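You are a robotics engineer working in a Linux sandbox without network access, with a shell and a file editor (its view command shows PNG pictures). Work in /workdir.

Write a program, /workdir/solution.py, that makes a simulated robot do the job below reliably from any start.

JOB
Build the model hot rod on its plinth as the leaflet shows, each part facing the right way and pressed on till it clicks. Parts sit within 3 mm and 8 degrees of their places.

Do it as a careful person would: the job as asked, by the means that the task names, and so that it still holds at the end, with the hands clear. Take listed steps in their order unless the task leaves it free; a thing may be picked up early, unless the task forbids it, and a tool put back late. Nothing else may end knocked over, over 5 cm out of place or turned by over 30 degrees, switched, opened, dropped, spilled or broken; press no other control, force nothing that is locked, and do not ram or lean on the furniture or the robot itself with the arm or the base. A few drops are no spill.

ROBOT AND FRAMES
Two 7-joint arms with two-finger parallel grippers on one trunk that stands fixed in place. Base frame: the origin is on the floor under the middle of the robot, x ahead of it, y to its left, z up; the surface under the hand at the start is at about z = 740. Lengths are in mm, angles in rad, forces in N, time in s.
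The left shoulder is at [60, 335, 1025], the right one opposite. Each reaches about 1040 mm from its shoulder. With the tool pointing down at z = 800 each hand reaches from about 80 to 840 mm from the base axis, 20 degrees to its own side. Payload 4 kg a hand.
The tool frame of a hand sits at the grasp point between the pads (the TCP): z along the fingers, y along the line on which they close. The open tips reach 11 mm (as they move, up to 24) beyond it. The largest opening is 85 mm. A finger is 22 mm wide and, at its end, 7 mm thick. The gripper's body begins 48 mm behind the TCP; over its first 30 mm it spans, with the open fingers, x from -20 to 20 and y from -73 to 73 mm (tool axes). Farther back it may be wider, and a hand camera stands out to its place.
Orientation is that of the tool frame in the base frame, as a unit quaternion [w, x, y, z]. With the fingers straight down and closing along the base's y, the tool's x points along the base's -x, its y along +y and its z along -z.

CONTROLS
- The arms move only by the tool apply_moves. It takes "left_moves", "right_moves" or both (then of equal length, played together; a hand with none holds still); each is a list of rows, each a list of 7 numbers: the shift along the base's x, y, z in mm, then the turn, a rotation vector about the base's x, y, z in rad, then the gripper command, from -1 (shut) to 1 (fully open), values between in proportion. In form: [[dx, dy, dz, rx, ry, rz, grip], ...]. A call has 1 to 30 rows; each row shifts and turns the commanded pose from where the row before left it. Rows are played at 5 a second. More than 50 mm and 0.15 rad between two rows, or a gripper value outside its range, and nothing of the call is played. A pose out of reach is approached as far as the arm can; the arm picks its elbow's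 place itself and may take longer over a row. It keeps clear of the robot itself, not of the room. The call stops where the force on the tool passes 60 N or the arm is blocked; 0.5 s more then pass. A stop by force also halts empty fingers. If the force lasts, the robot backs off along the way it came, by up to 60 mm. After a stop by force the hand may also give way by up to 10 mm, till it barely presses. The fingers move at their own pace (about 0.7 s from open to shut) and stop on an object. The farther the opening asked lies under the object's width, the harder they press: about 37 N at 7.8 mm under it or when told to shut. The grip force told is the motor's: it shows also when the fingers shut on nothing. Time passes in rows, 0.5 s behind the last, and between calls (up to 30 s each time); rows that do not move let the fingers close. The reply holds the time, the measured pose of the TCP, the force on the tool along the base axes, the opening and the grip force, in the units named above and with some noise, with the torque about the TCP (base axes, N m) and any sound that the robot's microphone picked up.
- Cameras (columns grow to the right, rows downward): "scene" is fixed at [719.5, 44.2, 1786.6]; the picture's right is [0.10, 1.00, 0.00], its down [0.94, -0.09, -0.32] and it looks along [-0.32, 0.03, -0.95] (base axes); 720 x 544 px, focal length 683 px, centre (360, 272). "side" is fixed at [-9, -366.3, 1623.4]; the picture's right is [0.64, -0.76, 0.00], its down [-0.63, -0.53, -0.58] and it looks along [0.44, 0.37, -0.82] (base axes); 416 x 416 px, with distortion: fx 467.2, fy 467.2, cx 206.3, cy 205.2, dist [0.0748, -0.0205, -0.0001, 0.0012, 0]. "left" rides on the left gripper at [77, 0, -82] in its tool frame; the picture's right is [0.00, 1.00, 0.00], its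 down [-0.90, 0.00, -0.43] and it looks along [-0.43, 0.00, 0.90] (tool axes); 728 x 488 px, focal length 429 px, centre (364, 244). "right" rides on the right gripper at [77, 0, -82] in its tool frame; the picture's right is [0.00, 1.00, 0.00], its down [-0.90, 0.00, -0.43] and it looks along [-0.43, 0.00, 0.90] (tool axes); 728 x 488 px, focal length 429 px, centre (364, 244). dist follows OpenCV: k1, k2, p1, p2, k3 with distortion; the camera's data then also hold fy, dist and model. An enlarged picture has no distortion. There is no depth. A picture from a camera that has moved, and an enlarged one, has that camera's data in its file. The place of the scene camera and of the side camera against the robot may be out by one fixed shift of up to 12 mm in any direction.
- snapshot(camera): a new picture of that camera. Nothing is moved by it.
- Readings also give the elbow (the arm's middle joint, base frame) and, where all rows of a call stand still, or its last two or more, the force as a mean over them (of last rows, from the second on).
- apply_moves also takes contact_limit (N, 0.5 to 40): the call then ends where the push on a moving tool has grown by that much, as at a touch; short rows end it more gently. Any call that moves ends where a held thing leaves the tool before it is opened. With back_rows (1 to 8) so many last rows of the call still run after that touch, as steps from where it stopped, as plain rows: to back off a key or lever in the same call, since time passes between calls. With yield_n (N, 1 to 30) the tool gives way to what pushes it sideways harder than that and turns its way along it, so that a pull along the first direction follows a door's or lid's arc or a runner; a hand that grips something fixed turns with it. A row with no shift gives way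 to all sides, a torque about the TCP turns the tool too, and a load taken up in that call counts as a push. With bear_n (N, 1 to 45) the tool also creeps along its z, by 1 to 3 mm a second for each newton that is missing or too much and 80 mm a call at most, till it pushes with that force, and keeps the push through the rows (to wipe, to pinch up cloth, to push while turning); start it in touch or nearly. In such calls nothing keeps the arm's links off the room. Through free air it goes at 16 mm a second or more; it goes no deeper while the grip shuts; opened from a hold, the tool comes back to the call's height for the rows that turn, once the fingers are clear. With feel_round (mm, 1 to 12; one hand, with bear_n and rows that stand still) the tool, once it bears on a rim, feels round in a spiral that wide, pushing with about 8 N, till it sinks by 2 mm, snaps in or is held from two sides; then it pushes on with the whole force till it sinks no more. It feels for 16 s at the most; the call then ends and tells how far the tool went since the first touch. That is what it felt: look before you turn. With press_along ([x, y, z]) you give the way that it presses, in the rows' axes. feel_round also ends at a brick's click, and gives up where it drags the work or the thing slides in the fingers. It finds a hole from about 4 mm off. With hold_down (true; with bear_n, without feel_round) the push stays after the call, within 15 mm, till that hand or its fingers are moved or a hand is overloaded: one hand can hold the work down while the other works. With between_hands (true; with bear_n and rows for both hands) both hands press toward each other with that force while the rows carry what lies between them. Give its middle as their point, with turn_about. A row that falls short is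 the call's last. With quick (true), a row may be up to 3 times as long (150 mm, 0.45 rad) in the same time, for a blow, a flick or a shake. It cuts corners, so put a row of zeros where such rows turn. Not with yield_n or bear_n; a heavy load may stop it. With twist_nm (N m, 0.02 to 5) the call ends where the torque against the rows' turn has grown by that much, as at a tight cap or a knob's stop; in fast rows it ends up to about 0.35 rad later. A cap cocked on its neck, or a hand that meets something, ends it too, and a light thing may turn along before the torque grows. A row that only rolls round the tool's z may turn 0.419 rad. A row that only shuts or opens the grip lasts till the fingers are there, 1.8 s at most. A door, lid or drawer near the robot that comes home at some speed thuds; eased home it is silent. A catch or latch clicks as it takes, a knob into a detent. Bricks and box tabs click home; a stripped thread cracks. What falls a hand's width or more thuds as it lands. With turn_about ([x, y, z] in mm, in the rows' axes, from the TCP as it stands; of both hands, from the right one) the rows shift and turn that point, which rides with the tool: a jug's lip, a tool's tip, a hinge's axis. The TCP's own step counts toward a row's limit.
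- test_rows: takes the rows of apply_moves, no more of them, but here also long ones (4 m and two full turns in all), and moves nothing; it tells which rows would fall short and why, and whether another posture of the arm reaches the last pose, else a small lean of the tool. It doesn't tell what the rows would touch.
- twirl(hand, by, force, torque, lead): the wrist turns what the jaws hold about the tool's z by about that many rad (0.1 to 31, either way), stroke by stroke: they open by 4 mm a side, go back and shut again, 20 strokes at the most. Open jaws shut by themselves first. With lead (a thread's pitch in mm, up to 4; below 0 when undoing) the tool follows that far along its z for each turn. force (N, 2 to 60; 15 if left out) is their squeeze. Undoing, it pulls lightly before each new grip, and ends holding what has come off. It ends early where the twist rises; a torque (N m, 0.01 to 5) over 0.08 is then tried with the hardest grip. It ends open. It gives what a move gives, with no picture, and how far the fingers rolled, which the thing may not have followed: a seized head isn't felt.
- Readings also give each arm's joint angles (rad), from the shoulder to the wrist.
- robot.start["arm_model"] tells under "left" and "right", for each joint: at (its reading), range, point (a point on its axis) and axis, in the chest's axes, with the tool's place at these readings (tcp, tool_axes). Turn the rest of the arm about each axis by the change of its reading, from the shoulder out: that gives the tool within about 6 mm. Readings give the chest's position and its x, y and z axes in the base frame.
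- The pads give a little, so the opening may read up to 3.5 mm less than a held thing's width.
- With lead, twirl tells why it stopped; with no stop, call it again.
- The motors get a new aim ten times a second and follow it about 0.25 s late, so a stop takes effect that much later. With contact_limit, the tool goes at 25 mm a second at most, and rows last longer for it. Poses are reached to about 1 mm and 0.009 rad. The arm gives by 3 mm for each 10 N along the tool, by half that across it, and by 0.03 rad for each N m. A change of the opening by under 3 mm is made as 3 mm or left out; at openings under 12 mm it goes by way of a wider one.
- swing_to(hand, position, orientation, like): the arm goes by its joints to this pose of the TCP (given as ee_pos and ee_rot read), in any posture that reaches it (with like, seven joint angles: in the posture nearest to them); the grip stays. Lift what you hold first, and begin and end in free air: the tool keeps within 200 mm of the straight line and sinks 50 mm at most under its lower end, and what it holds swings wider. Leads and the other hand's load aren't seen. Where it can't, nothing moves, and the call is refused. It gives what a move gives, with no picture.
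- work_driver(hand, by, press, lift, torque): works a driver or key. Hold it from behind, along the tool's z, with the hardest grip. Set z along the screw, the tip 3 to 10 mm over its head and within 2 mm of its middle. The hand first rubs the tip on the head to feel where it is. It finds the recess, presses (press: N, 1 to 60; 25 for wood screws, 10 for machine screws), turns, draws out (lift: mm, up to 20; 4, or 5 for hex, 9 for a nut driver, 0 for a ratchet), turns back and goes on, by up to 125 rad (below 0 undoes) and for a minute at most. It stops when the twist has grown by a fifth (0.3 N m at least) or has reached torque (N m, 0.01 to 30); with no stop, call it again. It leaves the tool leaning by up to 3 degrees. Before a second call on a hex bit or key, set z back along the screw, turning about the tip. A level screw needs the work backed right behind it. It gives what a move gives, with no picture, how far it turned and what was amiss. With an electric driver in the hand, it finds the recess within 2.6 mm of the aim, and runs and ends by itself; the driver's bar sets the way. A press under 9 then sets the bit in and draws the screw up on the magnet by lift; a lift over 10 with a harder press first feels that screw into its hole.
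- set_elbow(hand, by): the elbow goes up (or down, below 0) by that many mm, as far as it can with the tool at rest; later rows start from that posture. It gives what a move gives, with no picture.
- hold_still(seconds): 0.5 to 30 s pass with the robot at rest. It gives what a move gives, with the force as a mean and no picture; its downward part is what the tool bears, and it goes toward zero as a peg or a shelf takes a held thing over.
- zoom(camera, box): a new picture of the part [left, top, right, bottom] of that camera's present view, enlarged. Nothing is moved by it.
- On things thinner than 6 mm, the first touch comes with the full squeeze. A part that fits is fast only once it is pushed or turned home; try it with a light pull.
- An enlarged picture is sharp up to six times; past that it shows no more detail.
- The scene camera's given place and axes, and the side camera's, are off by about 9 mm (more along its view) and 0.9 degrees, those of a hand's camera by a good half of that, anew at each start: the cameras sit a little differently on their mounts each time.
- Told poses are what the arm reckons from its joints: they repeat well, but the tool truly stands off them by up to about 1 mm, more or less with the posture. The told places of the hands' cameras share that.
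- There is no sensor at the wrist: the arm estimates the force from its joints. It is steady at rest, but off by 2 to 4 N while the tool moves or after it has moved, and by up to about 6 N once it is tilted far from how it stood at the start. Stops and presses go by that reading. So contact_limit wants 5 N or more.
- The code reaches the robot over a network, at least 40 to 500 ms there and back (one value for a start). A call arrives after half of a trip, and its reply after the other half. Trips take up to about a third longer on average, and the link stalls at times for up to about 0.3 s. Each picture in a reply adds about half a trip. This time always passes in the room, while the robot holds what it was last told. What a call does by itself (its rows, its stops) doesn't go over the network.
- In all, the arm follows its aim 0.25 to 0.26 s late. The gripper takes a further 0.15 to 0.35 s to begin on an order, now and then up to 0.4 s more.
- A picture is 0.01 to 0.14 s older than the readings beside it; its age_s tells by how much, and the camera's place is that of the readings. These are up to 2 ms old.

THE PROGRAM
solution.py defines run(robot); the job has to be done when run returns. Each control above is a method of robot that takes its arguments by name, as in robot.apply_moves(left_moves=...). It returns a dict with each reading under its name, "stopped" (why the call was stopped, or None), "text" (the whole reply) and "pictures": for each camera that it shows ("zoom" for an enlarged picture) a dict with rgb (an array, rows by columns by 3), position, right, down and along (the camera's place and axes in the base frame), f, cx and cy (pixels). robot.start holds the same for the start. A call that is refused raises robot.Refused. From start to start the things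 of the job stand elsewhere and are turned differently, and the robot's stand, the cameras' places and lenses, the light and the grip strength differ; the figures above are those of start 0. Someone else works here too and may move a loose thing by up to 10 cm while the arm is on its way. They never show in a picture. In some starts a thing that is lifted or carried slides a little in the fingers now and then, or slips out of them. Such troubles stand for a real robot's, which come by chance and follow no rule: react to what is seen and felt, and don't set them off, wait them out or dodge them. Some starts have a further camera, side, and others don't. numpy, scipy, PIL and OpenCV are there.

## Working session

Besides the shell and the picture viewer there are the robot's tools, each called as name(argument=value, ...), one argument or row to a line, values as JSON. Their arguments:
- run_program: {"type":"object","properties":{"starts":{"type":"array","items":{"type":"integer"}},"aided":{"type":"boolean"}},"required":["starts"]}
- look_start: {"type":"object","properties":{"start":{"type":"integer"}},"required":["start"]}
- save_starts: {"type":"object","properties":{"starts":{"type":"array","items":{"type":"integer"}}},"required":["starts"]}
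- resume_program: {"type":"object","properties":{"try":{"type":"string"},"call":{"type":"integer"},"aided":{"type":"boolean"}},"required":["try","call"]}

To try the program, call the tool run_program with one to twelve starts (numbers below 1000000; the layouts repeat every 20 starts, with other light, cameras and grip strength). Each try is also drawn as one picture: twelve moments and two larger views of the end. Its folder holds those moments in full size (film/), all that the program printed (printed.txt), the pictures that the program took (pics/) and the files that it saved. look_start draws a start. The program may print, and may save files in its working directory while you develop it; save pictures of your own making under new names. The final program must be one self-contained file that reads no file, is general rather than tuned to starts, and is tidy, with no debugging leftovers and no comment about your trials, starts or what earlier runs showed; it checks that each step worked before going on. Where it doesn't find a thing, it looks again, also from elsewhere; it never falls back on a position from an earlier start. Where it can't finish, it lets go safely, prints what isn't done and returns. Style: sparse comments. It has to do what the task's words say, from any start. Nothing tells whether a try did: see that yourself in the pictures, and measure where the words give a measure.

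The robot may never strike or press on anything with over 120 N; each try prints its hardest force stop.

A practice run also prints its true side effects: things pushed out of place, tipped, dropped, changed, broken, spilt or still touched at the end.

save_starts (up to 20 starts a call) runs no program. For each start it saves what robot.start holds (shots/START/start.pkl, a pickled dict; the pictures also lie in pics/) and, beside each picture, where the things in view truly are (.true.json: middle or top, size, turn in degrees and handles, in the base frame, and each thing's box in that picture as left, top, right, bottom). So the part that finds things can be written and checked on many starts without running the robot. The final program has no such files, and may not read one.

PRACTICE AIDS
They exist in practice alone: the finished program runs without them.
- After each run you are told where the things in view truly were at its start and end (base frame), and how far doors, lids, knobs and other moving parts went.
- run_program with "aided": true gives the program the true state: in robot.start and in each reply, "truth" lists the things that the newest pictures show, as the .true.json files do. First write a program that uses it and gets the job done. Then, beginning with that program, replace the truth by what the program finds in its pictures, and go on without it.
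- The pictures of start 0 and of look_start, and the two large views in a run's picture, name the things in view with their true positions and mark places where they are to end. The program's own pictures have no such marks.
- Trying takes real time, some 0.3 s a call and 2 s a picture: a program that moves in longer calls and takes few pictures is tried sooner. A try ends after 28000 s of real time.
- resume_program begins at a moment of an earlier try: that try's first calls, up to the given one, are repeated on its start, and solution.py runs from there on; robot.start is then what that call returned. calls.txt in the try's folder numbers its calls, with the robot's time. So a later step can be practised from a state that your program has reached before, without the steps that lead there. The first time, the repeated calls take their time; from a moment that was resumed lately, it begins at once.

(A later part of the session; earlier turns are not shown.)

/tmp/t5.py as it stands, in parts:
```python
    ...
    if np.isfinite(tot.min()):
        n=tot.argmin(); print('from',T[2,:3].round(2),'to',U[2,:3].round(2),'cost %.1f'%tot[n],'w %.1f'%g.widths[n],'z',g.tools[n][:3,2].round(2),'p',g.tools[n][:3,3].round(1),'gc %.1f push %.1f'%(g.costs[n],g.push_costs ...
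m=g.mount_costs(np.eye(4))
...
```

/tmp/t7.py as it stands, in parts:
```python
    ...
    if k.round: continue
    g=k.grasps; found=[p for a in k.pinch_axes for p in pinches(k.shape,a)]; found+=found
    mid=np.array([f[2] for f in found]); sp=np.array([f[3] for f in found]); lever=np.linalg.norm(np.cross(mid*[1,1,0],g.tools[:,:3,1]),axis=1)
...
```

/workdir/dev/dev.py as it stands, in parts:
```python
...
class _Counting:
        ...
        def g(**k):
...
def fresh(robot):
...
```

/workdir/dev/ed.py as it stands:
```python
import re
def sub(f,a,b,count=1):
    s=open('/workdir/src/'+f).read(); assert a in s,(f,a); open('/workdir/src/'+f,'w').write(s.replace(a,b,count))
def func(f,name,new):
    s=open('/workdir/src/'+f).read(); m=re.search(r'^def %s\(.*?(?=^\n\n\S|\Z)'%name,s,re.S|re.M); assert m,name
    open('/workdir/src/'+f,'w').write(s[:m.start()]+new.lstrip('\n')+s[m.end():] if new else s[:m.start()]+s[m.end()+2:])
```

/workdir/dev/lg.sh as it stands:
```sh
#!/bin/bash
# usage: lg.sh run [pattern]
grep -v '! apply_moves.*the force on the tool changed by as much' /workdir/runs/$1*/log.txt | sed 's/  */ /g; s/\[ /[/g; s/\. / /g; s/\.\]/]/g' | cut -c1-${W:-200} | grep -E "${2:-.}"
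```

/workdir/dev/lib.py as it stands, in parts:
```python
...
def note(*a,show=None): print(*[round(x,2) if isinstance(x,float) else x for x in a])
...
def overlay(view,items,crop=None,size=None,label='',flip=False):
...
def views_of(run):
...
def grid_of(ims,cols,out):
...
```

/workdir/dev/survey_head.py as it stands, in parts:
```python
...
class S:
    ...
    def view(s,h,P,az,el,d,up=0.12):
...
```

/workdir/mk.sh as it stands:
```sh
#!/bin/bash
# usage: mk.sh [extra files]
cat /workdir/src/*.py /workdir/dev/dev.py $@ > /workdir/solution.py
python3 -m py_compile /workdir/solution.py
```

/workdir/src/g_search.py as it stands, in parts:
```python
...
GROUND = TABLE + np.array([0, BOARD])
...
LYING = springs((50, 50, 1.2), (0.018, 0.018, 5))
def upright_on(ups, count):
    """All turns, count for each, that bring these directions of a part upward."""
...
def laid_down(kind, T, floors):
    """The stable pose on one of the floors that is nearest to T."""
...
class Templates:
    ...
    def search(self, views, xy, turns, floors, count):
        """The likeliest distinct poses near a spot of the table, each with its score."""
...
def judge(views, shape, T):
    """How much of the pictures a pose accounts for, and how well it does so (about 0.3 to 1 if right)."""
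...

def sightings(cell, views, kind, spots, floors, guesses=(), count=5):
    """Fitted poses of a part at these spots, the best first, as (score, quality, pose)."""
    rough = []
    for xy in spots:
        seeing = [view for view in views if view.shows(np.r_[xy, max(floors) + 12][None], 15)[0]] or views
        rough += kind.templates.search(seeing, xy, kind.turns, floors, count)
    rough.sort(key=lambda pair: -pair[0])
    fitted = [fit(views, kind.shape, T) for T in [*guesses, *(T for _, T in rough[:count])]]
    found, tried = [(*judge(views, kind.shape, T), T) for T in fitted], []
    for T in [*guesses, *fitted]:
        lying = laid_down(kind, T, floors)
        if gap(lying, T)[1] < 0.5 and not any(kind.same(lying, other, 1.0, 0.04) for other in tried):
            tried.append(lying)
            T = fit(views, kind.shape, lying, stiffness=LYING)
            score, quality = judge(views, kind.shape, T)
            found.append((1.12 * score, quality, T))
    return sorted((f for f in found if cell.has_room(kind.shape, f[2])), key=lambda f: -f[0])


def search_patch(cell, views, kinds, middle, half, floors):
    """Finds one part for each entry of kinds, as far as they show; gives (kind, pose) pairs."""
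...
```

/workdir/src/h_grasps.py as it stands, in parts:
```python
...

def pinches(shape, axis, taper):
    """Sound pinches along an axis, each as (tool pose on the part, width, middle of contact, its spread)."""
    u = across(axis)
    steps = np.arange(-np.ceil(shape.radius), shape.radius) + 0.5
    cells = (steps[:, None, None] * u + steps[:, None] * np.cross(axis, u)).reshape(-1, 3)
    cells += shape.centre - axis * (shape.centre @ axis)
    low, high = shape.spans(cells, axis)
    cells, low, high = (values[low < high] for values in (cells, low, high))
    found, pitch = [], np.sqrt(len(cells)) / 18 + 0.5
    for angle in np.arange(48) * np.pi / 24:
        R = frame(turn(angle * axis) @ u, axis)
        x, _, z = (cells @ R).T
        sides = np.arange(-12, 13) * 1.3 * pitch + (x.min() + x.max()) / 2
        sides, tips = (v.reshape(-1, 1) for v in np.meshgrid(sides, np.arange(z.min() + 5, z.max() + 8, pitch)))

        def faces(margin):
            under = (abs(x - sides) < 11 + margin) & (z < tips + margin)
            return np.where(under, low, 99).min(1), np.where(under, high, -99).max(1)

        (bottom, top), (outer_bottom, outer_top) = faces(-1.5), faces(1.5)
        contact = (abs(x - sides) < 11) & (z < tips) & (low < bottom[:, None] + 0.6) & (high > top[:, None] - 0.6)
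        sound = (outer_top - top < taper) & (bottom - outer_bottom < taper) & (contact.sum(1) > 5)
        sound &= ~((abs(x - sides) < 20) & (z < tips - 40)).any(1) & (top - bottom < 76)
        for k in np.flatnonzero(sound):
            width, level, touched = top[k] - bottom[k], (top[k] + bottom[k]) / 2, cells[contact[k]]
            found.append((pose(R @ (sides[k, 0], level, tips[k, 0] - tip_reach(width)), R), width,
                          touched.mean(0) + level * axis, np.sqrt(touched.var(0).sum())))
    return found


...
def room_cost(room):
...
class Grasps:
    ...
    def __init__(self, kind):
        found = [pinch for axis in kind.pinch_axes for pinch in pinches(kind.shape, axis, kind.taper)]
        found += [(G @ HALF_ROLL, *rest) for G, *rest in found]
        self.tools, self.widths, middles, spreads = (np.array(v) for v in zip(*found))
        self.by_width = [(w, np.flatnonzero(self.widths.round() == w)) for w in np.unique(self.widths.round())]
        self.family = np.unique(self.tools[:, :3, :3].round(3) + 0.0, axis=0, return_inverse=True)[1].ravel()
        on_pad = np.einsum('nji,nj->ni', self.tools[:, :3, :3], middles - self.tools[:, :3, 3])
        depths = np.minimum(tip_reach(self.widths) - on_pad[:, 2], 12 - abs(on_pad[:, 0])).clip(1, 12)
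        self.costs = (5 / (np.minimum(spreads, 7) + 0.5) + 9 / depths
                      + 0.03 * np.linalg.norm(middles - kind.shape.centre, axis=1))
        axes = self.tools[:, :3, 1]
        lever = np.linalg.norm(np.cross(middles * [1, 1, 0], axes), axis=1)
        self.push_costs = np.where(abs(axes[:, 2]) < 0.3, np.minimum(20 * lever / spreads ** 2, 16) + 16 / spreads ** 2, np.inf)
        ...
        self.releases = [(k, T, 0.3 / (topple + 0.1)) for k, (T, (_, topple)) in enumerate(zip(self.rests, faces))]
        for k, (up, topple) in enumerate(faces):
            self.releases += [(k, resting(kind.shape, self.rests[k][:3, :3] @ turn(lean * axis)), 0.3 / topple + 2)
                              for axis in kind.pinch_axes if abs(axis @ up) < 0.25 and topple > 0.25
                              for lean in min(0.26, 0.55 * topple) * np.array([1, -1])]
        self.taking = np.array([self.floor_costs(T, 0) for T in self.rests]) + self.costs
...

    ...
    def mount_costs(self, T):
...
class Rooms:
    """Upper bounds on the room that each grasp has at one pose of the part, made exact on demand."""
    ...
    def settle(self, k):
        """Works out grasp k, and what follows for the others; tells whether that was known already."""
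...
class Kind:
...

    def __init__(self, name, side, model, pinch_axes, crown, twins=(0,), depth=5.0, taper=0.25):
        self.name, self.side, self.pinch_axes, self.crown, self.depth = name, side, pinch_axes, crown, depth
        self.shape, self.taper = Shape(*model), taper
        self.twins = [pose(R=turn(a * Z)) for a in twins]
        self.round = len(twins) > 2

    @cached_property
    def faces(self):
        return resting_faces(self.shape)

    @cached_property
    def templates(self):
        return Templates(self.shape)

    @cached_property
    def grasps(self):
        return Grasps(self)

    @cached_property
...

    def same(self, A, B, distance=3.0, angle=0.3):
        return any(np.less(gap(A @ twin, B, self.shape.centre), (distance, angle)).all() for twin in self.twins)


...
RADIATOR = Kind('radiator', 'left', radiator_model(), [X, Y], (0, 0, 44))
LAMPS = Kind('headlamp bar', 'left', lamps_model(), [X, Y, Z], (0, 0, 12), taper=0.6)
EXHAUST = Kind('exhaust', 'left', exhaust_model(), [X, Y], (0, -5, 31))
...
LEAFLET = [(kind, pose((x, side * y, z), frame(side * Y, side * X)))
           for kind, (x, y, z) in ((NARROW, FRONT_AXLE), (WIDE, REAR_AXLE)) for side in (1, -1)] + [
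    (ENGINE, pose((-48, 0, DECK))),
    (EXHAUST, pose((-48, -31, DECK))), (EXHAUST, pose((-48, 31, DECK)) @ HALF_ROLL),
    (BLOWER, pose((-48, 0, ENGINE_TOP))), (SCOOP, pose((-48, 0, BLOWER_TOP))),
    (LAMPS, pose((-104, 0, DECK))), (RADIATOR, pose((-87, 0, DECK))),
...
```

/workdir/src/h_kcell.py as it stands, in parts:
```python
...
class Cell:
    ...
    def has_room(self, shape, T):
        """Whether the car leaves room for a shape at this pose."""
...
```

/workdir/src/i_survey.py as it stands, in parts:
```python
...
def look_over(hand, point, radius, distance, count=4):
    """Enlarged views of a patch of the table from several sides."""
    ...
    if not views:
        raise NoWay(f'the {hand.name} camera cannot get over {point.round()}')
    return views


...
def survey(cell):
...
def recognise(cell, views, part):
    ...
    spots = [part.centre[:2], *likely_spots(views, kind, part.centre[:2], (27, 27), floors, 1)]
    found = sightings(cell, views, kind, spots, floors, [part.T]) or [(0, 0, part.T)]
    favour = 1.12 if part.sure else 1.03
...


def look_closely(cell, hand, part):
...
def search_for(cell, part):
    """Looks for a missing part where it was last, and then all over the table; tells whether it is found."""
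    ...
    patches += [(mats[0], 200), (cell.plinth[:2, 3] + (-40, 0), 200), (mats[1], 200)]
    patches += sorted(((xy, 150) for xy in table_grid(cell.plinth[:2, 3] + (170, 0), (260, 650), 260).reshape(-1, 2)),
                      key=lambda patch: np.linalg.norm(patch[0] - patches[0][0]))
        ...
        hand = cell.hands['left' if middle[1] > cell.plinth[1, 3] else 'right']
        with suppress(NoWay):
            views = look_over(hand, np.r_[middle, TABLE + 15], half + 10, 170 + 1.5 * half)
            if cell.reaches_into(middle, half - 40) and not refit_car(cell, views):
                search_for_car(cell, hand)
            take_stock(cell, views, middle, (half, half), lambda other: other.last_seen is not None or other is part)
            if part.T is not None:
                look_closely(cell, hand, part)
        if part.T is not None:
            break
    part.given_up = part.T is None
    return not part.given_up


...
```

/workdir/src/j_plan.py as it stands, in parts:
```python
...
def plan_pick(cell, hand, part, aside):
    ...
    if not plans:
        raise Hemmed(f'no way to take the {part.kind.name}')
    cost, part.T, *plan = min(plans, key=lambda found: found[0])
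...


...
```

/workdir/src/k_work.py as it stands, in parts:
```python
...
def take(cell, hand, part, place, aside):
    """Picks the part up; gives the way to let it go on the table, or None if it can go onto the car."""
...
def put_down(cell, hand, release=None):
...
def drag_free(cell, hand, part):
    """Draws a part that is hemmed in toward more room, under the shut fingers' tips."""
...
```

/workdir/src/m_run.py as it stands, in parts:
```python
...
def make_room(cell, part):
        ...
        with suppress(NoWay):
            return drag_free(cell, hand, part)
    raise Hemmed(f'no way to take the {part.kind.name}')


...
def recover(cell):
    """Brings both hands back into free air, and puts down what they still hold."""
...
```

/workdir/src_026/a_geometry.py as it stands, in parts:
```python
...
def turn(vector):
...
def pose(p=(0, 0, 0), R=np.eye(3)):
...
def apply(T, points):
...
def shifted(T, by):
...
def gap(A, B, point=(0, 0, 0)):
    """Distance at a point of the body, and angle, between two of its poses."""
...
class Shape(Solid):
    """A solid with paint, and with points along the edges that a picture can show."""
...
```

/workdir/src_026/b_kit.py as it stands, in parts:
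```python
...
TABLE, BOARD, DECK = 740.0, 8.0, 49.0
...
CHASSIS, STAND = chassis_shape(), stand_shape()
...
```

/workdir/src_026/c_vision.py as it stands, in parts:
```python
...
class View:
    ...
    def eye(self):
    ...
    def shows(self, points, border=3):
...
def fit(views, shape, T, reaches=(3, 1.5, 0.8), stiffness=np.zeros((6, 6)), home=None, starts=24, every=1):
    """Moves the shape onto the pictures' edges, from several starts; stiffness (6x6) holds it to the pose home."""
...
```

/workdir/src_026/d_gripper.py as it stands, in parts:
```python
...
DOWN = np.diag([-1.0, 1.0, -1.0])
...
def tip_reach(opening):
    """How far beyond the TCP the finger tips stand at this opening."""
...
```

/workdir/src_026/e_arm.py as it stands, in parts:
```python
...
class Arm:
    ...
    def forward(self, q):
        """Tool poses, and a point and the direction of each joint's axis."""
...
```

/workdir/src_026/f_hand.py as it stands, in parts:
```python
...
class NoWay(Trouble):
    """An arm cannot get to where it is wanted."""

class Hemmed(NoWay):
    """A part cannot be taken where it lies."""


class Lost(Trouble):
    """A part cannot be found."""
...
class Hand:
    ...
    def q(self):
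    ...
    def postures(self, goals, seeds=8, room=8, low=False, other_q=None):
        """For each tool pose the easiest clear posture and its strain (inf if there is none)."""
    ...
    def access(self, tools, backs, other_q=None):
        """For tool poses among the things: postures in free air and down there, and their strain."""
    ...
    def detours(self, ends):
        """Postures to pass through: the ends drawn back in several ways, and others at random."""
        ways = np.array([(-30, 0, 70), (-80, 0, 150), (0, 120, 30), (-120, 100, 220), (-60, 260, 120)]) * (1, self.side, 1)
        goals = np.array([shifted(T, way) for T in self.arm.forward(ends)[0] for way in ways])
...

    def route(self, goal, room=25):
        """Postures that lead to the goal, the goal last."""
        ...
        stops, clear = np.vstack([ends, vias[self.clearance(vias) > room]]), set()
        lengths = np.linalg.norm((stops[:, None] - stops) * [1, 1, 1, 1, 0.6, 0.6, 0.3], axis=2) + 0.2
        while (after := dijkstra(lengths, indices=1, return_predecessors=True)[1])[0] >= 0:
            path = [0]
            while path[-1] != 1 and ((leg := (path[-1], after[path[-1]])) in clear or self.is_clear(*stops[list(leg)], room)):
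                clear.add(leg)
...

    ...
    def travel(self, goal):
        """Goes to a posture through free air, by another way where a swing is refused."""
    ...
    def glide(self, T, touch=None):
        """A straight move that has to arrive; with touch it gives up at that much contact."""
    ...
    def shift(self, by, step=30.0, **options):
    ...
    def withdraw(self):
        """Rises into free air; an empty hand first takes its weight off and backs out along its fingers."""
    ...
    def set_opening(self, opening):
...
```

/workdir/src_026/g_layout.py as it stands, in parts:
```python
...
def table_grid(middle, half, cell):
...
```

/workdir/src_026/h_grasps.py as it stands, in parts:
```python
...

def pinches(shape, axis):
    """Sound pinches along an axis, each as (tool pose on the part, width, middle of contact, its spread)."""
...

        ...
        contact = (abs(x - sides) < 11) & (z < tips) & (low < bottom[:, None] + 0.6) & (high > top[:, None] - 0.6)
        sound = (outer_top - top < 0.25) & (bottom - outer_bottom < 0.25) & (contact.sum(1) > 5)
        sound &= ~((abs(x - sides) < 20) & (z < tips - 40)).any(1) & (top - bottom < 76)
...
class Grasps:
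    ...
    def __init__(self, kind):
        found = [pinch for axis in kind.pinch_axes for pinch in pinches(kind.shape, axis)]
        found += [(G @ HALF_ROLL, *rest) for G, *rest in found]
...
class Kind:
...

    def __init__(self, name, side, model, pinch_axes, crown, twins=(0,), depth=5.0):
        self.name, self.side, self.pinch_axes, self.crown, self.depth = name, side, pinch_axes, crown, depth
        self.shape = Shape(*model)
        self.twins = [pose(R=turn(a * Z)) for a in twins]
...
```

```bash
cd /workdir; python3 - <<'E'
import sys; sys.path.insert(0,'dev')
from ed import *
sub('h_grasps.py',', taper=0.6)',')')
sub('h_grasps.py','def pinches(shape, axis, taper):','def pinches(shape, axis):')
sub('h_grasps.py','(outer_top - top < taper) & (bottom - outer_bottom < taper)','(outer_top - top < 0.25) & (bottom - outer_bottom < 0.25)')
sub('h_grasps.py','pinches(kind.shape, axis, kind.taper)','pinches(kind.shape, axis)')
sub('h_grasps.py',', depth=5.0, taper=0.25):',', depth=5.0):')
sub('h_grasps.py','self.shape, self.taper = Shape(*model), taper','self.shape = Shape(*model)')
sub('h_grasps.py','''        for k, (up, topple) in enumerate(faces):
''','''        for k, (up, topple) in enumerate(faces):
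            self.releases += [(k, shifted(self.rests[k], height * Z), 0.3 / topple + height / 4)
                              for height in (3.5, 6.5) if topple > 0.25]
''')
sub('f_hand.py','ways = np.array([(-30, 0, 70),','ways = np.array([(0, 0, 30), (-30, 0, 70),')
sub('f_hand.py','''axis=2) + 0.2
''','''axis=2) + 0.2
        if self.held:
            lengths += 2 * self.exposure(stops) + 3 * self.exposure((stops[:, None] + stops) / 2)
''')
sub('f_hand.py','''    def route(self''','''    def exposure(self, q):
        """How far above or beside the middle of the table a load is in these postures."""
        away = self.arm.forward(q.reshape(-1, 7))[0][:, :3, 3] - self.cell.plinth[:3, 3]
        return np.maximum(abs(away) - (130, 480, 170), 0).sum(1).reshape(q.shape[:-1]) / 100

    def route(self''')
E
sed -i 's/pinches(k.shape,a)/pinches(k.shape,a)/' /tmp/t7.py; sed -i "s/'to',U\[2,:3\].round(2)/'to',U[2,:3].round(2),'h%.1f'%(U[2,3]-g.rests[r][2,3])/" /tmp/t5.py; python3 /tmp/t5.py 'headlamp bar' | grep 'from \[1'; python3 /tmp/t7.py
```

```text
from [1. 0. 0.] to [0. 0. 1.] h6.5 cost 16.1 w 21.4 z [-0.5   0.   -0.87] p [24.1 -0.  20.7] gc 6.3 push 20.9
from [1. 0. 0.] to [0.26 0.   0.97] h1.5 cost 15.8 w 21.4 z [-0.5   0.   -0.87] p [24.1 -0.  20.7] gc 6.3 push 20.9
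mount from [1. 0. 0.] 24.5 w 21.4 z [-0.5   0.   -0.87] p [21.4 -0.  16. ] gc 4.9 push 11.3
engine block w40 c2.8 sp6.5 lev0.1 tilt0 z24 room9 | w55 c7.9 sp3.6 lev0.0 tilt0 z11 room3 | w13 c32.9 sp1.5 lev23.2 tilt8 z13 room4 | w8 c34.7 sp1.7 lev3.5 tilt15 z33 room12
exhaust w31 c4.7 sp5.8 lev1.2 tilt0 z20 room4 | w34 c13.2 sp3.2 lev0.3 tilt8 z8 room2
exhaust w31 c4.7 sp5.8 lev1.2 tilt0 z20 room4 | w34 c13.2 sp3.2 lev0.3 tilt8 z8 room2
blower w20 c4.6 sp7.0 lev0.2 tilt0 z10 room4 | w39 c5.2 sp4.2 lev0.0 tilt0 z9 room4 | w29 c24.7 sp3.7 lev9.2 tilt8 z9 room2 | w13 c27.0 sp1.9 lev22.2 tilt0 z8 room3
air scoop w28 c5.0 sp4.1 lev0.0 tilt0 z9 room4 | w26 c21.0 sp3.5 lev12.5 tilt0 z13 room6 | w25 c21.0 sp3.5 lev9.5 tilt0 z14 room8 | w24 c23.0 sp2.9 lev6.7 tilt0 z14 room8
headlamp bar w11 c14.1 sp7.5 lev16.3 tilt22 z13 room3 | w58 c26.6 sp1.7 lev3.5 tilt0 z15 room4 | w57 c27.7 sp1.8 lev3.2 tilt0 z16 room4
radiator w34 c3.6 sp8.3 lev0.0 tilt0 z22 room3 | w12 c26.6 sp2.5 lev13.8 tilt8 z35 room2
body w57 c2.4 sp8.6 lev0.2 tilt0 z19 room9 | w76 c5.9 sp6.6 lev0.0 tilt0 z28 room3
steering column w23 c26.6 sp1.6 lev4.9 tilt0 z37 room6 | w22 c30.8 sp1.4 lev5.2 tilt8 z37 room12
seat w9 c4.0 sp6.6 lev0.0 tilt0 z35 room6 | w22 c12.6 sp6.3 lev13.3 tilt0 z32 room2 | w8 c21.8 sp3.9 lev8.9 tilt8 z32 room2 | w21 c25.5 sp3.9 lev15.5 tilt8 z35 room4
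seat w9 c4.4 sp7.0 lev0.0 tilt0 z34 room3 | w8 c21.8 sp3.9 lev8.9 tilt8 z32 room2
windscreen w51 c3.0 sp8.0 lev0.0 tilt0 z17 room4 | w3 c4.3 sp6.4 lev0.0 tilt0 z31 room3 | w11 c13.9 sp6.5 lev11.0 tilt0 z5 room1
tank w24 c3.7 sp6.7 lev0.0 tilt0 z20 room4 | w42 c6.4 sp4.3 lev0.0 tilt0 z19 room2
roll bar w45 c3.8 sp5.3 lev0.0 tilt0 z46 room5 | w5 c4.8 sp6.4 lev0.0 tilt0 z62 room4
```

```bash
cd /workdir; cat > dev/x5.py <<'E'

def knock(c,hand,part):
    T=part.T; R=T[:3,:3]
    tools=np.array([pose(apply(T,(20,0,18+tip_reach(36))),R@turn(a*Z)@DOWN) for a in (0,np.pi)])
    high,low,strain=hand.access(tools,40*Z); k=strain.argmin()
    hand.travel(high[k]); hand.set_opening(36); hand.glide(shifted(tools[k],20*Z)); hand.glide(tools[k],touch=8)
    hand.shift(-22*R[:,0],step=4.); hand.withdraw()
    part.T=T@pose((-5.7,0,5.7),turn(-np.pi/2*Y)); part.sure=False
    look_closely(c,hand,part)
def run(robot):
    c=fresh(robot); survey(c)
    part=next(p for p in c.parts if p.kind is LAMPS); g=LAMPS.grasps
    place=next(p for k,p in LEAFLET if k is LAMPS); hand=c.hands['left']
    for j,(r,T,cost) in enumerate(g.releases):
        if r==2 and T[2,2]<0.99: g.leaving[j]=np.inf; g.releases[j]=(r,T,cost+30)
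    n=0
    for _ in range(14):
      try:
        if part.T is None: search_for(c,part)
        part.rests=[]
        if part.T is None: break
        if part.T[2,2]>0.9: knock(c,hand,part); note('knocked',None if part.T is None else part.T[2,:3]); continue
        release=take(c,hand,part,place,True)
        put_down(c,hand,release)
        look_closely(c,hand,part)
        note('RES',hand.width,None if part.T is None else part.T[2,:3])
        n+=hand.width>20
        if n==6: break
      except (Trouble,robot.Refused) as t:
        note('TROUBLE',t); recover(c)
E
./mk.sh dev/x5.py
```

```text
(no output)
```

run_program(
  starts=[5,6,8],
)

```text
start 5: the program ran to its end; ended at 1513 s after 877 calls; force stops 0; side effects: none; picture: runs/029_start5/film.png
truly, at the start (base frame, mm): chassis plinth middle [495.0, 122.0, 767.0], turned -2.0 degrees; narrow wheel middle [355.0, 401.0, 768.0], turned -96.0 degrees; narrow wheel middle [345.0, 312.0, 768.0], turned -96.0 degrees; wide wheel middle [358.0, -178.0, 773.0], turned -97.0 degrees; wide wheel middle [347.0, -267.0, 773.0], turned -97.0 degrees; engine block middle [542.0, 259.0, 766.0], turned 46.0 degrees; ribbed blower middle [645.0, 353.0, 750.0], turned 75.0 degrees; air scoop middle [575.0, 478.0, 754.0], turned 71.0 degrees; radiator middle [605.0, 251.0, 754.0], turned 1.0 degrees; headlamp bar middle [455.0, 378.0, 754.0], turned 39.0 degrees; exhaust stack middle [519.0, 423.0, 755.0], turned -159.0 degrees; exhaust stack middle [587.0, 406.0, 765.0], turned -91.0 degrees; car body middle [451.0, -126.0, 766.0], turned 145.0 degrees; bucket seat middle [553.0, -313.0, 759.0], turned 12.0 degrees; bucket seat middle [579.0, -360.0, 755.0], turned -57.0 degrees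; steering column middle [517.0, -257.0, 758.0], turned 36.0 degrees
truly, at the end (base frame, mm): chassis plinth middle [495.0, 122.0, 767.0], turned -2.0 degrees; narrow wheel middle [355.0, 401.0, 768.0], turned -96.0 degrees; narrow wheel middle [345.0, 312.0, 768.0], turned -96.0 degrees; wide wheel middle [358.0, -178.0, 773.0], turned -97.0 degrees; wide wheel middle [347.0, -267.0, 773.0], turned -97.0 degrees; engine block middle [542.0, 259.0, 766.0], turned 46.0 degrees; ribbed blower middle [645.0, 353.0, 750.0], turned 75.0 degrees; air scoop middle [575.0, 478.0, 754.0], turned 71.0 degrees; radiator middle [605.0, 251.0, 754.0], turned 1.0 degrees; headlamp bar middle [389.0, 634.0, 751.0], turned -58.0 degrees; exhaust stack middle [519.0, 423.0, 755.0], turned -159.0 degrees; exhaust stack middle [587.0, 406.0, 765.0], turned -91.0 degrees; car body middle [451.0, -126.0, 766.0], turned 145.0 degrees; bucket seat middle [553.0, -313.0, 759.0], turned 12.0 degrees; bucket seat middle [579.0, -360.0, 755.0], turned -57.0 degrees; steering column middle [517.0, -257.0, 758.0], turned 36.0 degrees

start 6: the program ran to its end; ended at 903 s after 470 calls; force stops 0; side effects: none; picture: runs/029_start6/film.png
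truly, at the start (base frame, mm): chassis plinth middle [364.0, 14.0, 767.0], turned -42.0 degrees; narrow wheel middle [246.0, 312.0, 768.0], turned -74.0 degrees; narrow wheel middle [272.0, 225.0, 768.0], turned -74.0 degrees; wide wheel middle [266.0, -248.0, 773.0], turned -83.0 degrees; wide wheel middle [277.0, -337.0, 773.0], turned -83.0 degrees; engine block middle [367.0, 240.0, 766.0], turned -92.0 degrees; ribbed blower middle [375.0, 303.0, 758.0], turned -130.0 degrees; air scoop middle [341.0, 435.0, 757.0], turned 12.0 degrees; radiator middle [441.0, 204.0, 754.0], turned -96.0 degrees; headlamp bar middle [506.0, 232.0, 754.0], turned -158.0 degrees; exhaust stack middle [489.0, 379.0, 755.0], turned -180.0 degrees; exhaust stack middle [306.0, 263.0, 747.0], turned -64.0 degrees; car body middle [380.0, -205.0, 766.0], turned -90.0 degrees; bucket seat middle [486.0, -371.0, 759.0], turned -106.0 degrees; bucket seat middle [428.0, -347.0, 759.0], turned -78.0 degrees; steering column middle [355.0, -342.0, 758.0], turned -169.0 degrees
truly, at the end (base frame, mm): chassis plinth middle [364.0, 14.0, 767.0], turned -42.0 degrees; narrow wheel middle [246.0, 312.0, 768.0], turned -74.0 degrees; narrow wheel middle [272.0, 225.0, 768.0], turned -74.0 degrees; wide wheel middle [266.0, -248.0, 773.0], turned -83.0 degrees; wide wheel middle [277.0, -337.0, 773.0], turned -83.0 degrees; engine block middle [367.0, 240.0, 766.0], turned -92.0 degrees; ribbed blower middle [375.0, 303.0, 758.0], turned -130.0 degrees; air scoop middle [341.0, 435.0, 757.0], turned 12.0 degrees; radiator middle [441.0, 204.0, 754.0], turned -96.0 degrees; headlamp bar middle [688.0, 383.0, 751.0], turned 155.0 degrees; exhaust stack middle [489.0, 379.0, 755.0], turned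 -180.0 degrees; exhaust stack middle [306.0, 263.0, 747.0], turned -64.0 degrees; car body middle [380.0, -205.0, 766.0], turned -90.0 degrees; bucket seat middle [486.0, -371.0, 759.0], turned -106.0 degrees; bucket seat middle [428.0, -347.0, 759.0], turned -78.0 degrees; steering column middle [355.0, -342.0, 758.0], turned -169.0 degrees

start 8: the program ran to its end; ended at 846 s after 371 calls; force stops 0; side effects: none; picture: runs/029_start8/film.png
truly, at the start (base frame, mm): chassis plinth middle [420.0, 129.0, 767.0], turned -148.0 degrees; narrow wheel middle [303.0, 451.0, 768.0], turned -89.0 degrees; narrow wheel middle [305.0, 361.0, 768.0], turned -89.0 degrees; wide wheel middle [312.0, -74.0, 773.0], turned -89.0 degrees; wide wheel middle [314.0, -164.0, 773.0], turned -89.0 degrees; engine block middle [380.0, 362.0, 766.0], turned 35.0 degrees; ribbed blower middle [586.0, 365.0, 755.0], turned -49.0 degrees; air scoop middle [414.0, 550.0, 751.0], turned -22.0 degrees; radiator middle [475.0, 376.0, 754.0], turned 52.0 degrees; headlamp bar middle [366.0, 427.0, 750.0], turned 179.0 degrees; exhaust stack middle [434.0, 481.0, 755.0], turned 7.0 degrees; exhaust stack middle [543.0, 465.0, 765.0], turned -90.0 degrees; car body middle [430.0, -105.0, 766.0], turned -90.0 degrees; bucket seat middle [480.0, -322.0, 751.0], turned 46.0 degrees; bucket seat middle [371.0, -269.0, 759.0], turned -78.0 degrees; steering column middle [423.0, -300.0, 754.0], turned 34.0 degrees
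truly, at the end (base frame, mm): chassis plinth middle [420.0, 129.0, 767.0], turned -148.0 degrees; narrow wheel middle [303.0, 451.0, 768.0], turned -89.0 degrees; narrow wheel middle [305.0, 361.0, 768.0], turned -89.0 degrees; wide wheel middle [312.0, -74.0, 773.0], turned -89.0 degrees; wide wheel middle [314.0, -164.0, 773.0], turned -89.0 degrees; engine block middle [380.0, 362.0, 766.0], turned 35.0 degrees; ribbed blower middle [586.0, 365.0, 755.0], turned -49.0 degrees; air scoop middle [414.0, 550.0, 751.0], turned -22.0 degrees; radiator middle [475.0, 376.0, 754.0], turned 52.0 degrees; headlamp bar middle [770.0, 476.0, 751.0], turned 148.0 degrees; exhaust stack middle [434.0, 481.0, 755.0], turned 7.0 degrees; exhaust stack middle [543.0, 465.0, 765.0], turned -90.0 degrees; car body middle [430.0, -105.0, 766.0], turned -90.0 degrees; bucket seat middle [480.0, -322.0, 751.0], turned 46.0 degrees; bucket seat middle [371.0, -269.0, 759.0], turned -78.0 degrees; steering column middle [423.0, -300.0, 754.0], turned 34.0 degrees
```

```bash
cd /workdir; for s in 5 6 8; do echo == $s; W=110 dev/lg.sh 029_start$s 'RES|TROUBLE|knocked|found' | cut -d' ' -f5- | cut -c1-50| tr '\n' ';' | cut -d';' -f10-; echo; done
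```

```text
== 5
found body [449.2 -126.8 750.3][-0 -0 145];found tank [664.2 -233 751.4][-37 -77 -42];found roll bar [577.3 -192.3 750.2][-0 0 90];found wide wheel [367 -179.8 774.3][-10 -89 -1];found wide wheel [334.2 -266.1 774.7][116 10 114];found seat [543.2 -292.1 761.9][89 7 11];found seat [598 -360.7 759.9][-124 4 127];found windscreen [555.3 -122.4 755 ][74 -78 63];found steering column [498.8 -242.2 757.9][81 25 3;RES 11.50 [1 -0 0];RES 21.40 [-0 -0 1];knocked None;found headlamp bar [452.2 533.3 740.3][-0 0 -61];knocked None;found headlamp bar [442.9 548.3 739.8][-0 -0 -61];knocked None;found headlamp bar [434.3 562.9 740 ][-0 -0 -60];knocked [-0 -0 1];knocked None;found headlamp bar [416.6 591.4 740.4][-0 -0 -59];knocked None;found headlamp bar [406.8 604.9 740.5][-0 -0 -58];knocked [-0 0 1];knocked None;found headlamp bar [1074.8 651.4 761.3][-161 -4 -6;TROUBLE no way to take the headlamp bar;TROUBLE no way to take the headlamp bar;TROUBLE no way to take the headlamp bar;TROUBLE no way to take the headlamp bar;

== 6
found body [379 -203.4 748.4][0 0 -90];found roll bar [479.3 -240.4 748 ][-0 0 90];found wide wheel [265.8 -338.2 772.6][-121 -3 -120;found wide wheel [276.3 -245.9 774.4][2 -90 11];found seat [508.1 -373.8 758.8][61 -81 -81];found seat [448.8 -339.7 758.7][74 -61 -61];found windscreen [478.6 -179 749.2][-0 0 90];found steering column [362.6 -361.2 755.1][10 -114;found tank [547.8 -322.3 749.2][-15 82 17];RES 21.40 [0 0 1];knocked [0 -0 1];knocked [0 -0 1];knocked [-0 0 1];knocked [0 -0 1];knocked [0 0 1];knocked [0 -0 1];knocked [0 -0 1];knocked [-0 0 1];knocked [0 -0 1];knocked [-0 0 1];knocked [0 -0 1];knocked None;found headlamp bar [674.4 388.3 740 ][-0 0 155];knocked [0 -0 1];

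== 8
found body [430.4 -105.1 748.9][0 0 -90];found tank [624.3 -141.4 749.9][44 -75 49];found roll bar [530.4 -142.5 748.6][-0 -0 90];found wide wheel [303.3 -164.5 773 ][-124 5 -124];found wide wheel [323.6 -74.2 773.1][5 -90 -4];found seat [463 -309.2 751.1][85 36 36];found seat [392.3 -263.1 759.2][75 -60 -60];found windscreen [472.3 -178.8 755 ][85 -70 72];found steering column [407.9 -284.9 756.5][93 29 2;RES 21.40 [0 -0 1];knocked None;found headlamp bar [591.6 587.3 740.5][0 -0 149];knocked [-0 -0 1];knocked [-0 0 1];knocked [-0 -0 1];knocked [0 -0 1];knocked [0 -0 1];knocked [-0 0 1];knocked [0 -0 1];knocked [0 -0 1];knocked [0 -0 1];knocked [0 -0 1];knocked [0 -0 1];knocked [0 -0 1];
```

```bash
cd /workdir; W=130 dev/lg.sh 029_start5 'examine|knocked|found head' | cut -d' ' -f4- | tail -22; cat dev/sf.py
```

```text
v46 knocked None
v54 found headlamp bar [442.9 548.3 739.8][-0 -0 -61]
v56 examine headlamp bar 0.62 (0.52 0.00) (151 135 70 68 67)
v58 examine headlamp bar 0.26 (5.09 3.14) (70 68 68 47 46)
v58 knocked None
v66 found headlamp bar [434.3 562.9 740 ][-0 -0 -60]
v68 examine headlamp bar 0.62 (0.72 0.01) (150 138 65 65 47)
v70 examine headlamp bar 0.66 (5.31 1.57) (159 68 64 54 50)
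v70 knocked [-0 -0 1]
v72 examine headlamp bar 0.24 (5.68 0.02) (68 66 65 55 55)
v72 knocked None
v76 found headlamp bar [416.6 591.4 740.4][-0 -0 -59]
v78 examine headlamp bar 0.64 (0.52 0.00) (155 155 138 69 55)
v80 examine headlamp bar 0.23 (5.38 0.01) (66 65 63 63 56)
v80 knocked None
v84 found headlamp bar [406.8 604.9 740.5][-0 -0 -58]
v86 examine headlamp bar 0.65 (0.49 0.00) (158 142 70 70 52)
v88 examine headlamp bar 0.65 (5.70 1.57) (156 68 67 65 53)
v88 knocked [-0 0 1]
v90 examine headlamp bar 0.20 (5.34 0.02) (58 58 57 55 54)
v90 knocked None
v137 found headlamp bar [1074.8 651.4 761.3][-161 -4 -63]
# show fits: sf.py run regex [size] [cols] [from] [to]
import sys,re; sys.path.insert(0,'/workdir/dev')
from lib import *
get,R,F=views_of(sys.argv[1]); size=int(sys.argv[3]) if len(sys.argv)>3 else 320; cols=int(sys.argv[4]) if len(sys.argv)>4 else 4
a=int(sys.argv[5]) if len(sys.argv)>5 else 0; b=int(sys.argv[6]) if len(sys.argv)>6 else 9999
ims=[]
for tag,ks,name,T,line in F:
    if re.search(sys.argv[2],line+' '+name):
        for k in ks:
            if a<=k<=b:
                v=get(k); sh=KIND[name].shape if name!='car' else car_of(v.rec['built'])
                if name=='car': ims.append(cv2.resize(overlay(v,[(sh,T)],label=f'{k} car'),(size*3//2,size))[:,size//4:size//4+size])
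                else: ims.append(overlay(v,[(sh,T)],float(os.environ.get('CROP',1.4)),size,f'{k} {tag} {name}'))
print(len(ims)); grid_of(ims[:40],cols,'/workdir/pics/sf.png')
```

```bash
cd /workdir; cat > /tmp/t10.py <<'E'
import sys; sys.path.insert(0,'/workdir/dev')
from lib import *
get,R,F=views_of('029_start5')
ex=[f for f in F if f[0]=='examine']
k=LAMPS; ims=[]
for i,f in enumerate(ex):
    q=float(f[4].split()[3])
    if q<0.3:
        views=[get(j) for j in f[1]]; T0=f[3]
        Tt=ex[i+1][3] if i+1<len(ex) else pose((389,634,740),turn(np.radians(-58)*Z))
        Tt=fit(views,k.shape,Tt); xy=apply(T0,k.shape.centre)[:2]
        print(f[1],'true',judge(views,k.shape,Tt),apply(Tt,k.shape.centre)[:2]-xy)
        r=k.templates.search(views,xy,k.turns,GROUND,12)
        print('  all',[(round(float(s)),round(gap(T,Tt,k.shape.centre)[0]),round(gap(T,Tt)[1],1)) for s,T in r])
        for up,_ in k.faces:
            r=k.templates.search(views,xy,upright_on([up],48),GROUND,3)
            print('  face',up,[(round(float(s)),round(gap(T,Tt,k.shape.centre)[0]),round(gap(T,Tt)[1],1)) for s,T in r])
        ims+=[overlay(v,[],None)[::2,::2] for v in views]
grid_of(ims[:8],4,'pics/a.png')
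E
python3 /tmp/t10.py | sed 's/np.float[0-9]*//g'
```

```text
[32, 33] true ((140.02184428564107), (0.6486895490012892)) [ 2.67 -4.84]
  all [(103, 4, (3.1)), (102, 7, (3.0)), (100, 6, (3.1)), (97, 4, (2.3)), (95, 3, (0.4)), (93, 7, (2.7)), (93, 10, (2.7)), (93, 4, (1.8)), (91, 8, (2.9)), (91, 7, (2.4)), (91, 6, (1.6)), (91, 6, (3.1))]
  face [-1. -0. -0.] [(94, 6, (3.1)), (87, 8, (1.6)), (45, 10, (2.8))]
  face [1. 0. 0.] [(90, 6, (3.1)), (86, 8, (1.6)), (47, 4, (1.7))]
  face [0. 0. 1.] [(87, 2, (0.0)), (75, 1, (3.0)), (44, 3, (2.8))]
[44, 45] true ((143.5525168202885), (0.6640348750711033)) [ 2.65 -4.79]
  all [(107, 4, (3.1)), (104, 7, (3.0)), (97, 8, (1.5)), (97, 8, (3.0)), (97, 7, (2.4)), (97, 6, (3.1)), (95, 4, (2.9)), (95, 6, (2.4)), (95, 3, (0.5)), (94, 5, (2.9)), (93, 7, (3.0)), (93, 3, (1.9))]
  face [-1. -0. -0.] [(98, 6, (3.1)), (86, 8, (1.6)), (51, 9, (2.8))]
  face [1. 0. 0.] [(91, 9, (1.6)), (90, 6, (3.1)), (57, 11, (1.6))]
  face [0. 0. 1.] [(90, 1, (0.0)), (78, 1, (3.0)), (43, 3, (2.8))]
[56, 57] true ((142.48120868202875), (0.6611148925116844)) [ 2.75 -4.83]
  all [(108, 4, (3.1)), (100, 7, (3.0)), (97, 3, (1.5)), (93, 6, (3.1)), (93, 7, (2.4)), (92, 3, (0.4)), (92, 6, (2.9)), (91, 3, (1.9)), (91, 6, (3.1)), (91, 5, (2.0)), (90, 11, (2.7)), (90, 3, (2.8))]
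  face [-1. -0. -0.] [(95, 6, (3.1)), (84, 8, (1.6)), (64, 5, (1.6))]
  face [1. 0. 0.] [(88, 7, (3.1)), (85, 8, (1.6)), (58, 9, (1.6))]
  face [0. 0. 1.] [(85, 1, (0.0)), (70, 3, (3.1)), (35, 3, (2.6))]
[70, 71] true ((139.9797154706385), (0.6472460374170469)) [ 2.8 -4.8]
  all [(105, 4, (3.1)), (99, 6, (1.7)), (95, 7, (3.0)), (92, 10, (2.7)), (92, 3, (2.9)), (92, 3, (0.4)), (91, 6, (3.0)), (91, 4, (3.1)), (90, 8, (2.9)), (89, 4, (1.9)), (88, 3, (2.8)), (88, 8, (1.4))]
  face [-1. -0. -0.] [(93, 8, (3.1)), (83, 9, (1.6)), (67, 8, (1.6))]
  face [1. 0. 0.] [(85, 8, (1.6)), (84, 6, (3.1)), (61, 11, (1.6))]
  face [0. 0. 1.] [(84, 1, (0.0)), (76, 1, (3.0)), (37, 10, (2.7))]
[78, 79] true ((137.87071380260466), (0.6374390017969426)) [ 2.89 -4.72]
  all [(100, 3, (3.1)), (96, 7, (2.9)), (92, 2, (1.5)), (91, 7, (3.1)), (90, 4, (0.4)), (90, 4, (3.0)), (89, 6, (3.0)), (88, 4, (2.0)), (87, 6, (3.0)), (87, 4, (1.9)), (85, 4, (2.4)), (85, 6, (3.1))]
  face [-1. -0. -0.] [(93, 6, (3.1)), (83, 8, (1.6)), (43, 9, (2.8))]
  face [1. 0. 0.] [(85, 7, (1.6)), (85, 9, (2.9)), (72, 8, (3.0))]
  face [0. 0. 1.] [(83, 1, (0.0)), (73, 1, (3.0)), (41, 1, (2.7))]
[88, 89] true ((136.4916338452786), (0.6310506109045927)) [ 2.96 -4.72]
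  all [(99, 7, (2.9)), (97, 4, (3.0)), (95, 8, (1.5)), (92, 8, (2.8)), (91, 6, (3.1)), (90, 4, (3.0)), (90, 5, (2.0)), (89, 3, (0.4)), (89, 4, (2.4)), (88, 6, (2.9)), (87, 8, (2.9)), (86, 8, (3.1))]
  face [-1. -0. -0.] [(91, 8, (3.1)), (82, 7, (1.6)), (46, 4, (1.6))]
  face [1. 0. 0.] [(87, 6, (3.1)), (86, 8, (1.6)), (45, 4, (2.8))]
  face [0. 0. 1.] [(83, 1, (0.0)), (73, 1, (3.1)), (40, 4, (2.7))]
```

View /workdir/pics/a.png

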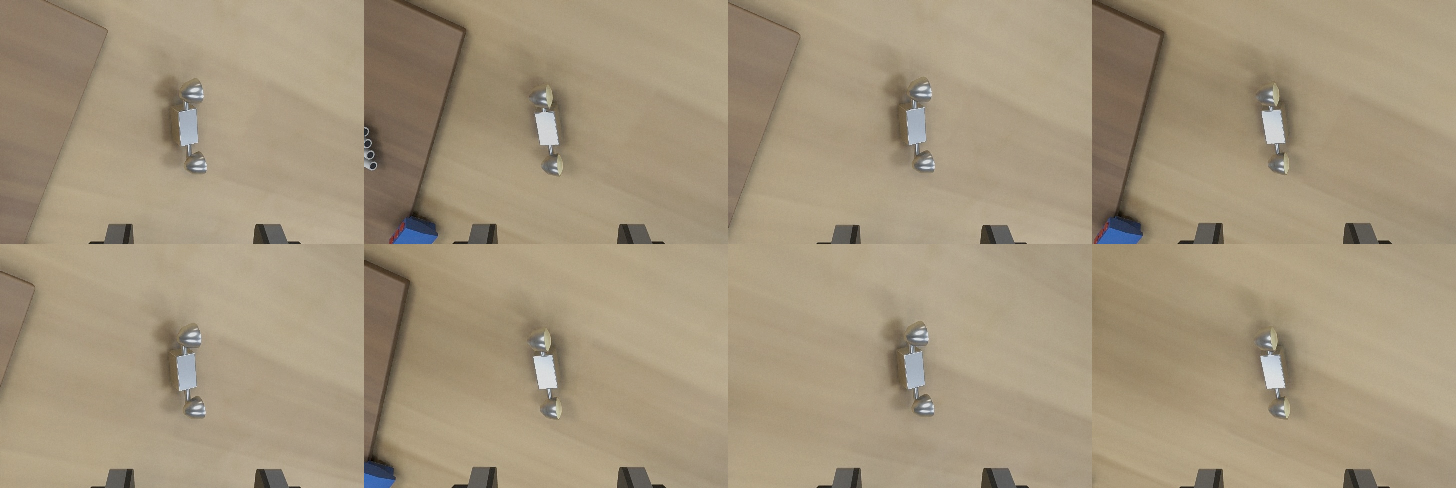

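```bash
cd /workdir; python3 - <<'E'
import sys; sys.path.insert(0,'dev')
from ed import *
func('g_search.py','sightings','''
def sightings(cell, views, kind, spots, floors, guesses=(), count=5):
    """Fitted poses of a part at these spots, the best first, as (score, quality, pose)."""
    def likeliest(turns):
        rough = []
        for xy in spots:
            seeing = [view for view in views if view.shows(np.r_[xy, max(floors) + 12][None], 15)[0]] or views
            rough += kind.templates.search(seeing, xy, turns, floors, count)
        rough.sort(key=lambda pair: -pair[0])
        return kind.distinct([T for _, T in rough], 4, 0.3)[:count]

    fitted = [fit(views, kind.shape, T) for T in [*guesses, *likeliest(kind.turns)]]
    found = [(*judge(views, kind.shape, T), T) for T in fitted]
    pairs = [(T, laid_down(kind, T, floors)) for T in [*guesses, *fitted, *likeliest(kind.lying_turns)]]
    for lying in kind.distinct([lying for T, lying in pairs if gap(lying, T)[1] < 0.5], 1.0, 0.04):
        T = fit(views, kind.shape, lying, stiffness=LYING)
        score, quality = judge(views, kind.shape, T)
        found.append((1.12 * score, quality, T))
    return sorted((f for f in found if cell.has_room(kind.shape, f[2])), key=lambda f: -f[0])
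''')
sub('h_grasps.py','''    def same(self''','''    @cached_property
    def lying_turns(self):
        return upright_on([Z, -Z, X] if self.round else [up for up, _ in self.faces], 48)

    def distinct(self, poses, distance, angle):
        kept = []
        for T in poses:
            if not any(self.same(T, other, distance, angle) for other in kept):
                kept.append(T)
        return kept

    def same(self''')
sub('h_grasps.py','0.3 / topple + 2)','0.3 / topple + 3)')
sub('i_survey.py','table_grid(cell.plinth[:2, 3] + (170, 0), (260, 650), 260)','table_grid(cell.plinth[:2, 3] + (40, 0), (130, 650), 260)')
sub('i_survey.py','''        with suppress(NoWay):
            views = look_over(hand, np.r_[middle, TABLE + 15], half + 10''','''        try:
            views = look_over(hand, np.r_[middle, TABLE + 15], half + 10''')
sub('i_survey.py','''            if part.T is not None:
                look_closely(cell, hand, part)
        if part.T is not None:
            break
''','''            if part.T is not None and look_closely(cell, hand, part):
                break
        except NoWay:
            part.T = None
''')
sub('m_run.py','''            return drag_free(cell, hand, part)
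    raise Hemmed(f''','''            return drag_free(cell, hand, part)
    part.T = None
    raise NoWay(f''')
sub('j_plan.py','raise Hemmed(','raise NoWay(')
sub('f_hand.py','''class Hemmed(NoWay):
    """A part cannot be taken where it lies."""


''','')
E
grep -n Hemmed src/*.py; cat > /tmp/t11.py <<'E'
import sys; sys.path.insert(0,'/workdir/dev')
from lib import *
for n,(k,M) in enumerate(LEAFLET):
    if LEAFLET[n-1][0] is k: continue
    g=k.grasps; things=[(CHASSIS,np.eye(4))]+[(kk.shape,T) for kk,T in LEAFLET[:n]]
    m=g.mount_costs(M); R=Rooms(g,M,things,np.isfinite(m))
    for costs in g.taking:
        while not R.settle((costs+m+room_cost(R.bounds)).argmin()): pass
    direct=m+room_cost(R.bounds); rests=[r for r,_,_ in g.releases]; to_go=np.full(len(g.rests),99.)
    for _ in range(5):
        on=g.leaving+to_go[rests][:,None]; tot=g.taking+np.minimum(direct,on.min(0)); to_go=tot.min(1).clip(0,99); nx=tot.argmin(1)
    out=[]
    for i,T in enumerate(g.rests):
        j=nx[i]
        if direct[j]<=on[:,j].min(): s='mount w%.0f'%g.widths[j]
        else:
            r,U,c=g.releases[on[:,j].argmin()]; s='>%d w%.0f %s'%(r,g.widths[j],'lean' if gap(U,g.rests[r])[1]>.1 else 'h%.0f'%(U[2,3]-g.rests[r][2,3]))
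        out.append('%d%s:%s(%.0f)'%(i,str(T[2,:3].round(1)+0).replace(' ','').replace('0.','.'),s,to_go[i]))
    print(k.name,' '.join(out))
E
python3 /tmp/t11.py
```

```text
narrow wheel 0[..-1.]:>2 w40 h0(20) 1[..1.]:mount w40(14) 2[1...]:mount w40(7)
wide wheel 0[..-1.]:>2 w50 h0(14) 1[..1.]:mount w50(10) 2[1...]:mount w50(3)
engine block 0[.-.9.3]:mount w40(8) 1[..9.3]:mount w40(8) 2[..1.]:mount w40(3) 3[.-.4-.9]:>0 w55 h0(17) 4[..4-.9]:>1 w55 h0(17) 5[-.3.-.9]:>0 w55 h0(20) 6[.9.-.4]:>2 w40 h0(11) 7[..-1.]:>0 w55 h0(18)
exhaust 0[.1..1]:>1 w31 h0(15) 1[..1.]:mount w31(5) 2[.-1.-.2]:>1 w31 h0(16) 3[1..-.1]:>1 w12 lean(17) 4[-1..-.1]:>1 w12 lean(17)
blower 0[..1.]:mount w20(5) 1[.-1..]:>0 w39 h6(17) 2[.1..]:>0 w39 h6(17) 3[-1...]:mount w20(13) 4[..5-.8]:>7 w20 h0(23) 5[.-.5-.8]:>7 w20 h0(23) 6[..-1.]:>7 w20 h0(20) 7[1...]:mount w20(11)
air scoop 0[-.4.-.9]:>6 w26 h0(25) 1[-.21..1]:mount w28(16) 2[-.2-1..1]:mount w28(16) 3[..1.]:mount w28(5) 4[1...]:>3 w25 h0(17) 5[.8..6]:>3 w25 h0(15) 6[-1...3]:>3 w26 h0(14)
headlamp bar 0[-1...]:>2 w58 h0(27) 1[1...]:>2 w21 h6(31) 2[..1.]:mount w11(15)
radiator 0[1...]:>4 w34 h0(14) 1[-1...]:>4 w34 h0(14) 2[.1..]:>4 w12 h0(12) 3[.-1..]:>4 w12 h0(12) 4[..1.]:mount w34(4) 5[..4-.9]:>2 w12 h0(19) 6[.-.4-.9]:>3 w12 h0(19)
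body 0[..1.]:mount w57(3) 1[..-1.]:>4 w57 h0(16) 2[.-1..]:>0 w76 h0(10) 3[.1..]:>0 w76 h0(10) 4[-1...]:mount w57(8) 5[1...]:mount w57(8)
steering column 0[.-1..1]:>4 w14 h0(39) 1[.1..1]:>4 w14 h0(39) 2[-1...2]:mount w23(31) 3[1...]:mount w23(37) 4[..1.]:mount w23(27)
seat 0[.-1..]:>4 w9 h0(13) 1[.1..]:>4 w9 h0(13) 2[.8.-.6]:>4 w22 lean(16) 3[-1...]:>4 w22 h0(14) 4[..1.]:mount w9(4)
windscreen 0[-1..-.2]:>2 w51 h4(17) 1[1..-.2]:>2 w51 h4(17) 2[..1.]:mount w51(3)
tank 0[-1...1]:>2 w42 h0(13) 1[1...1]:mount w42(11) 2[..1.]:mount w24(4) 3[..-1.]:>1 w42 h0(21)
roll bar 0[1..-.1]:>2 w45 h0(16) 1[-1..-.1]:>2 w45 h0(16) 2[..1.]:mount w45(4) 3[.1..]:>2 w5 h0(12) 4[.-1..]:>2 w5 h0(12)
```

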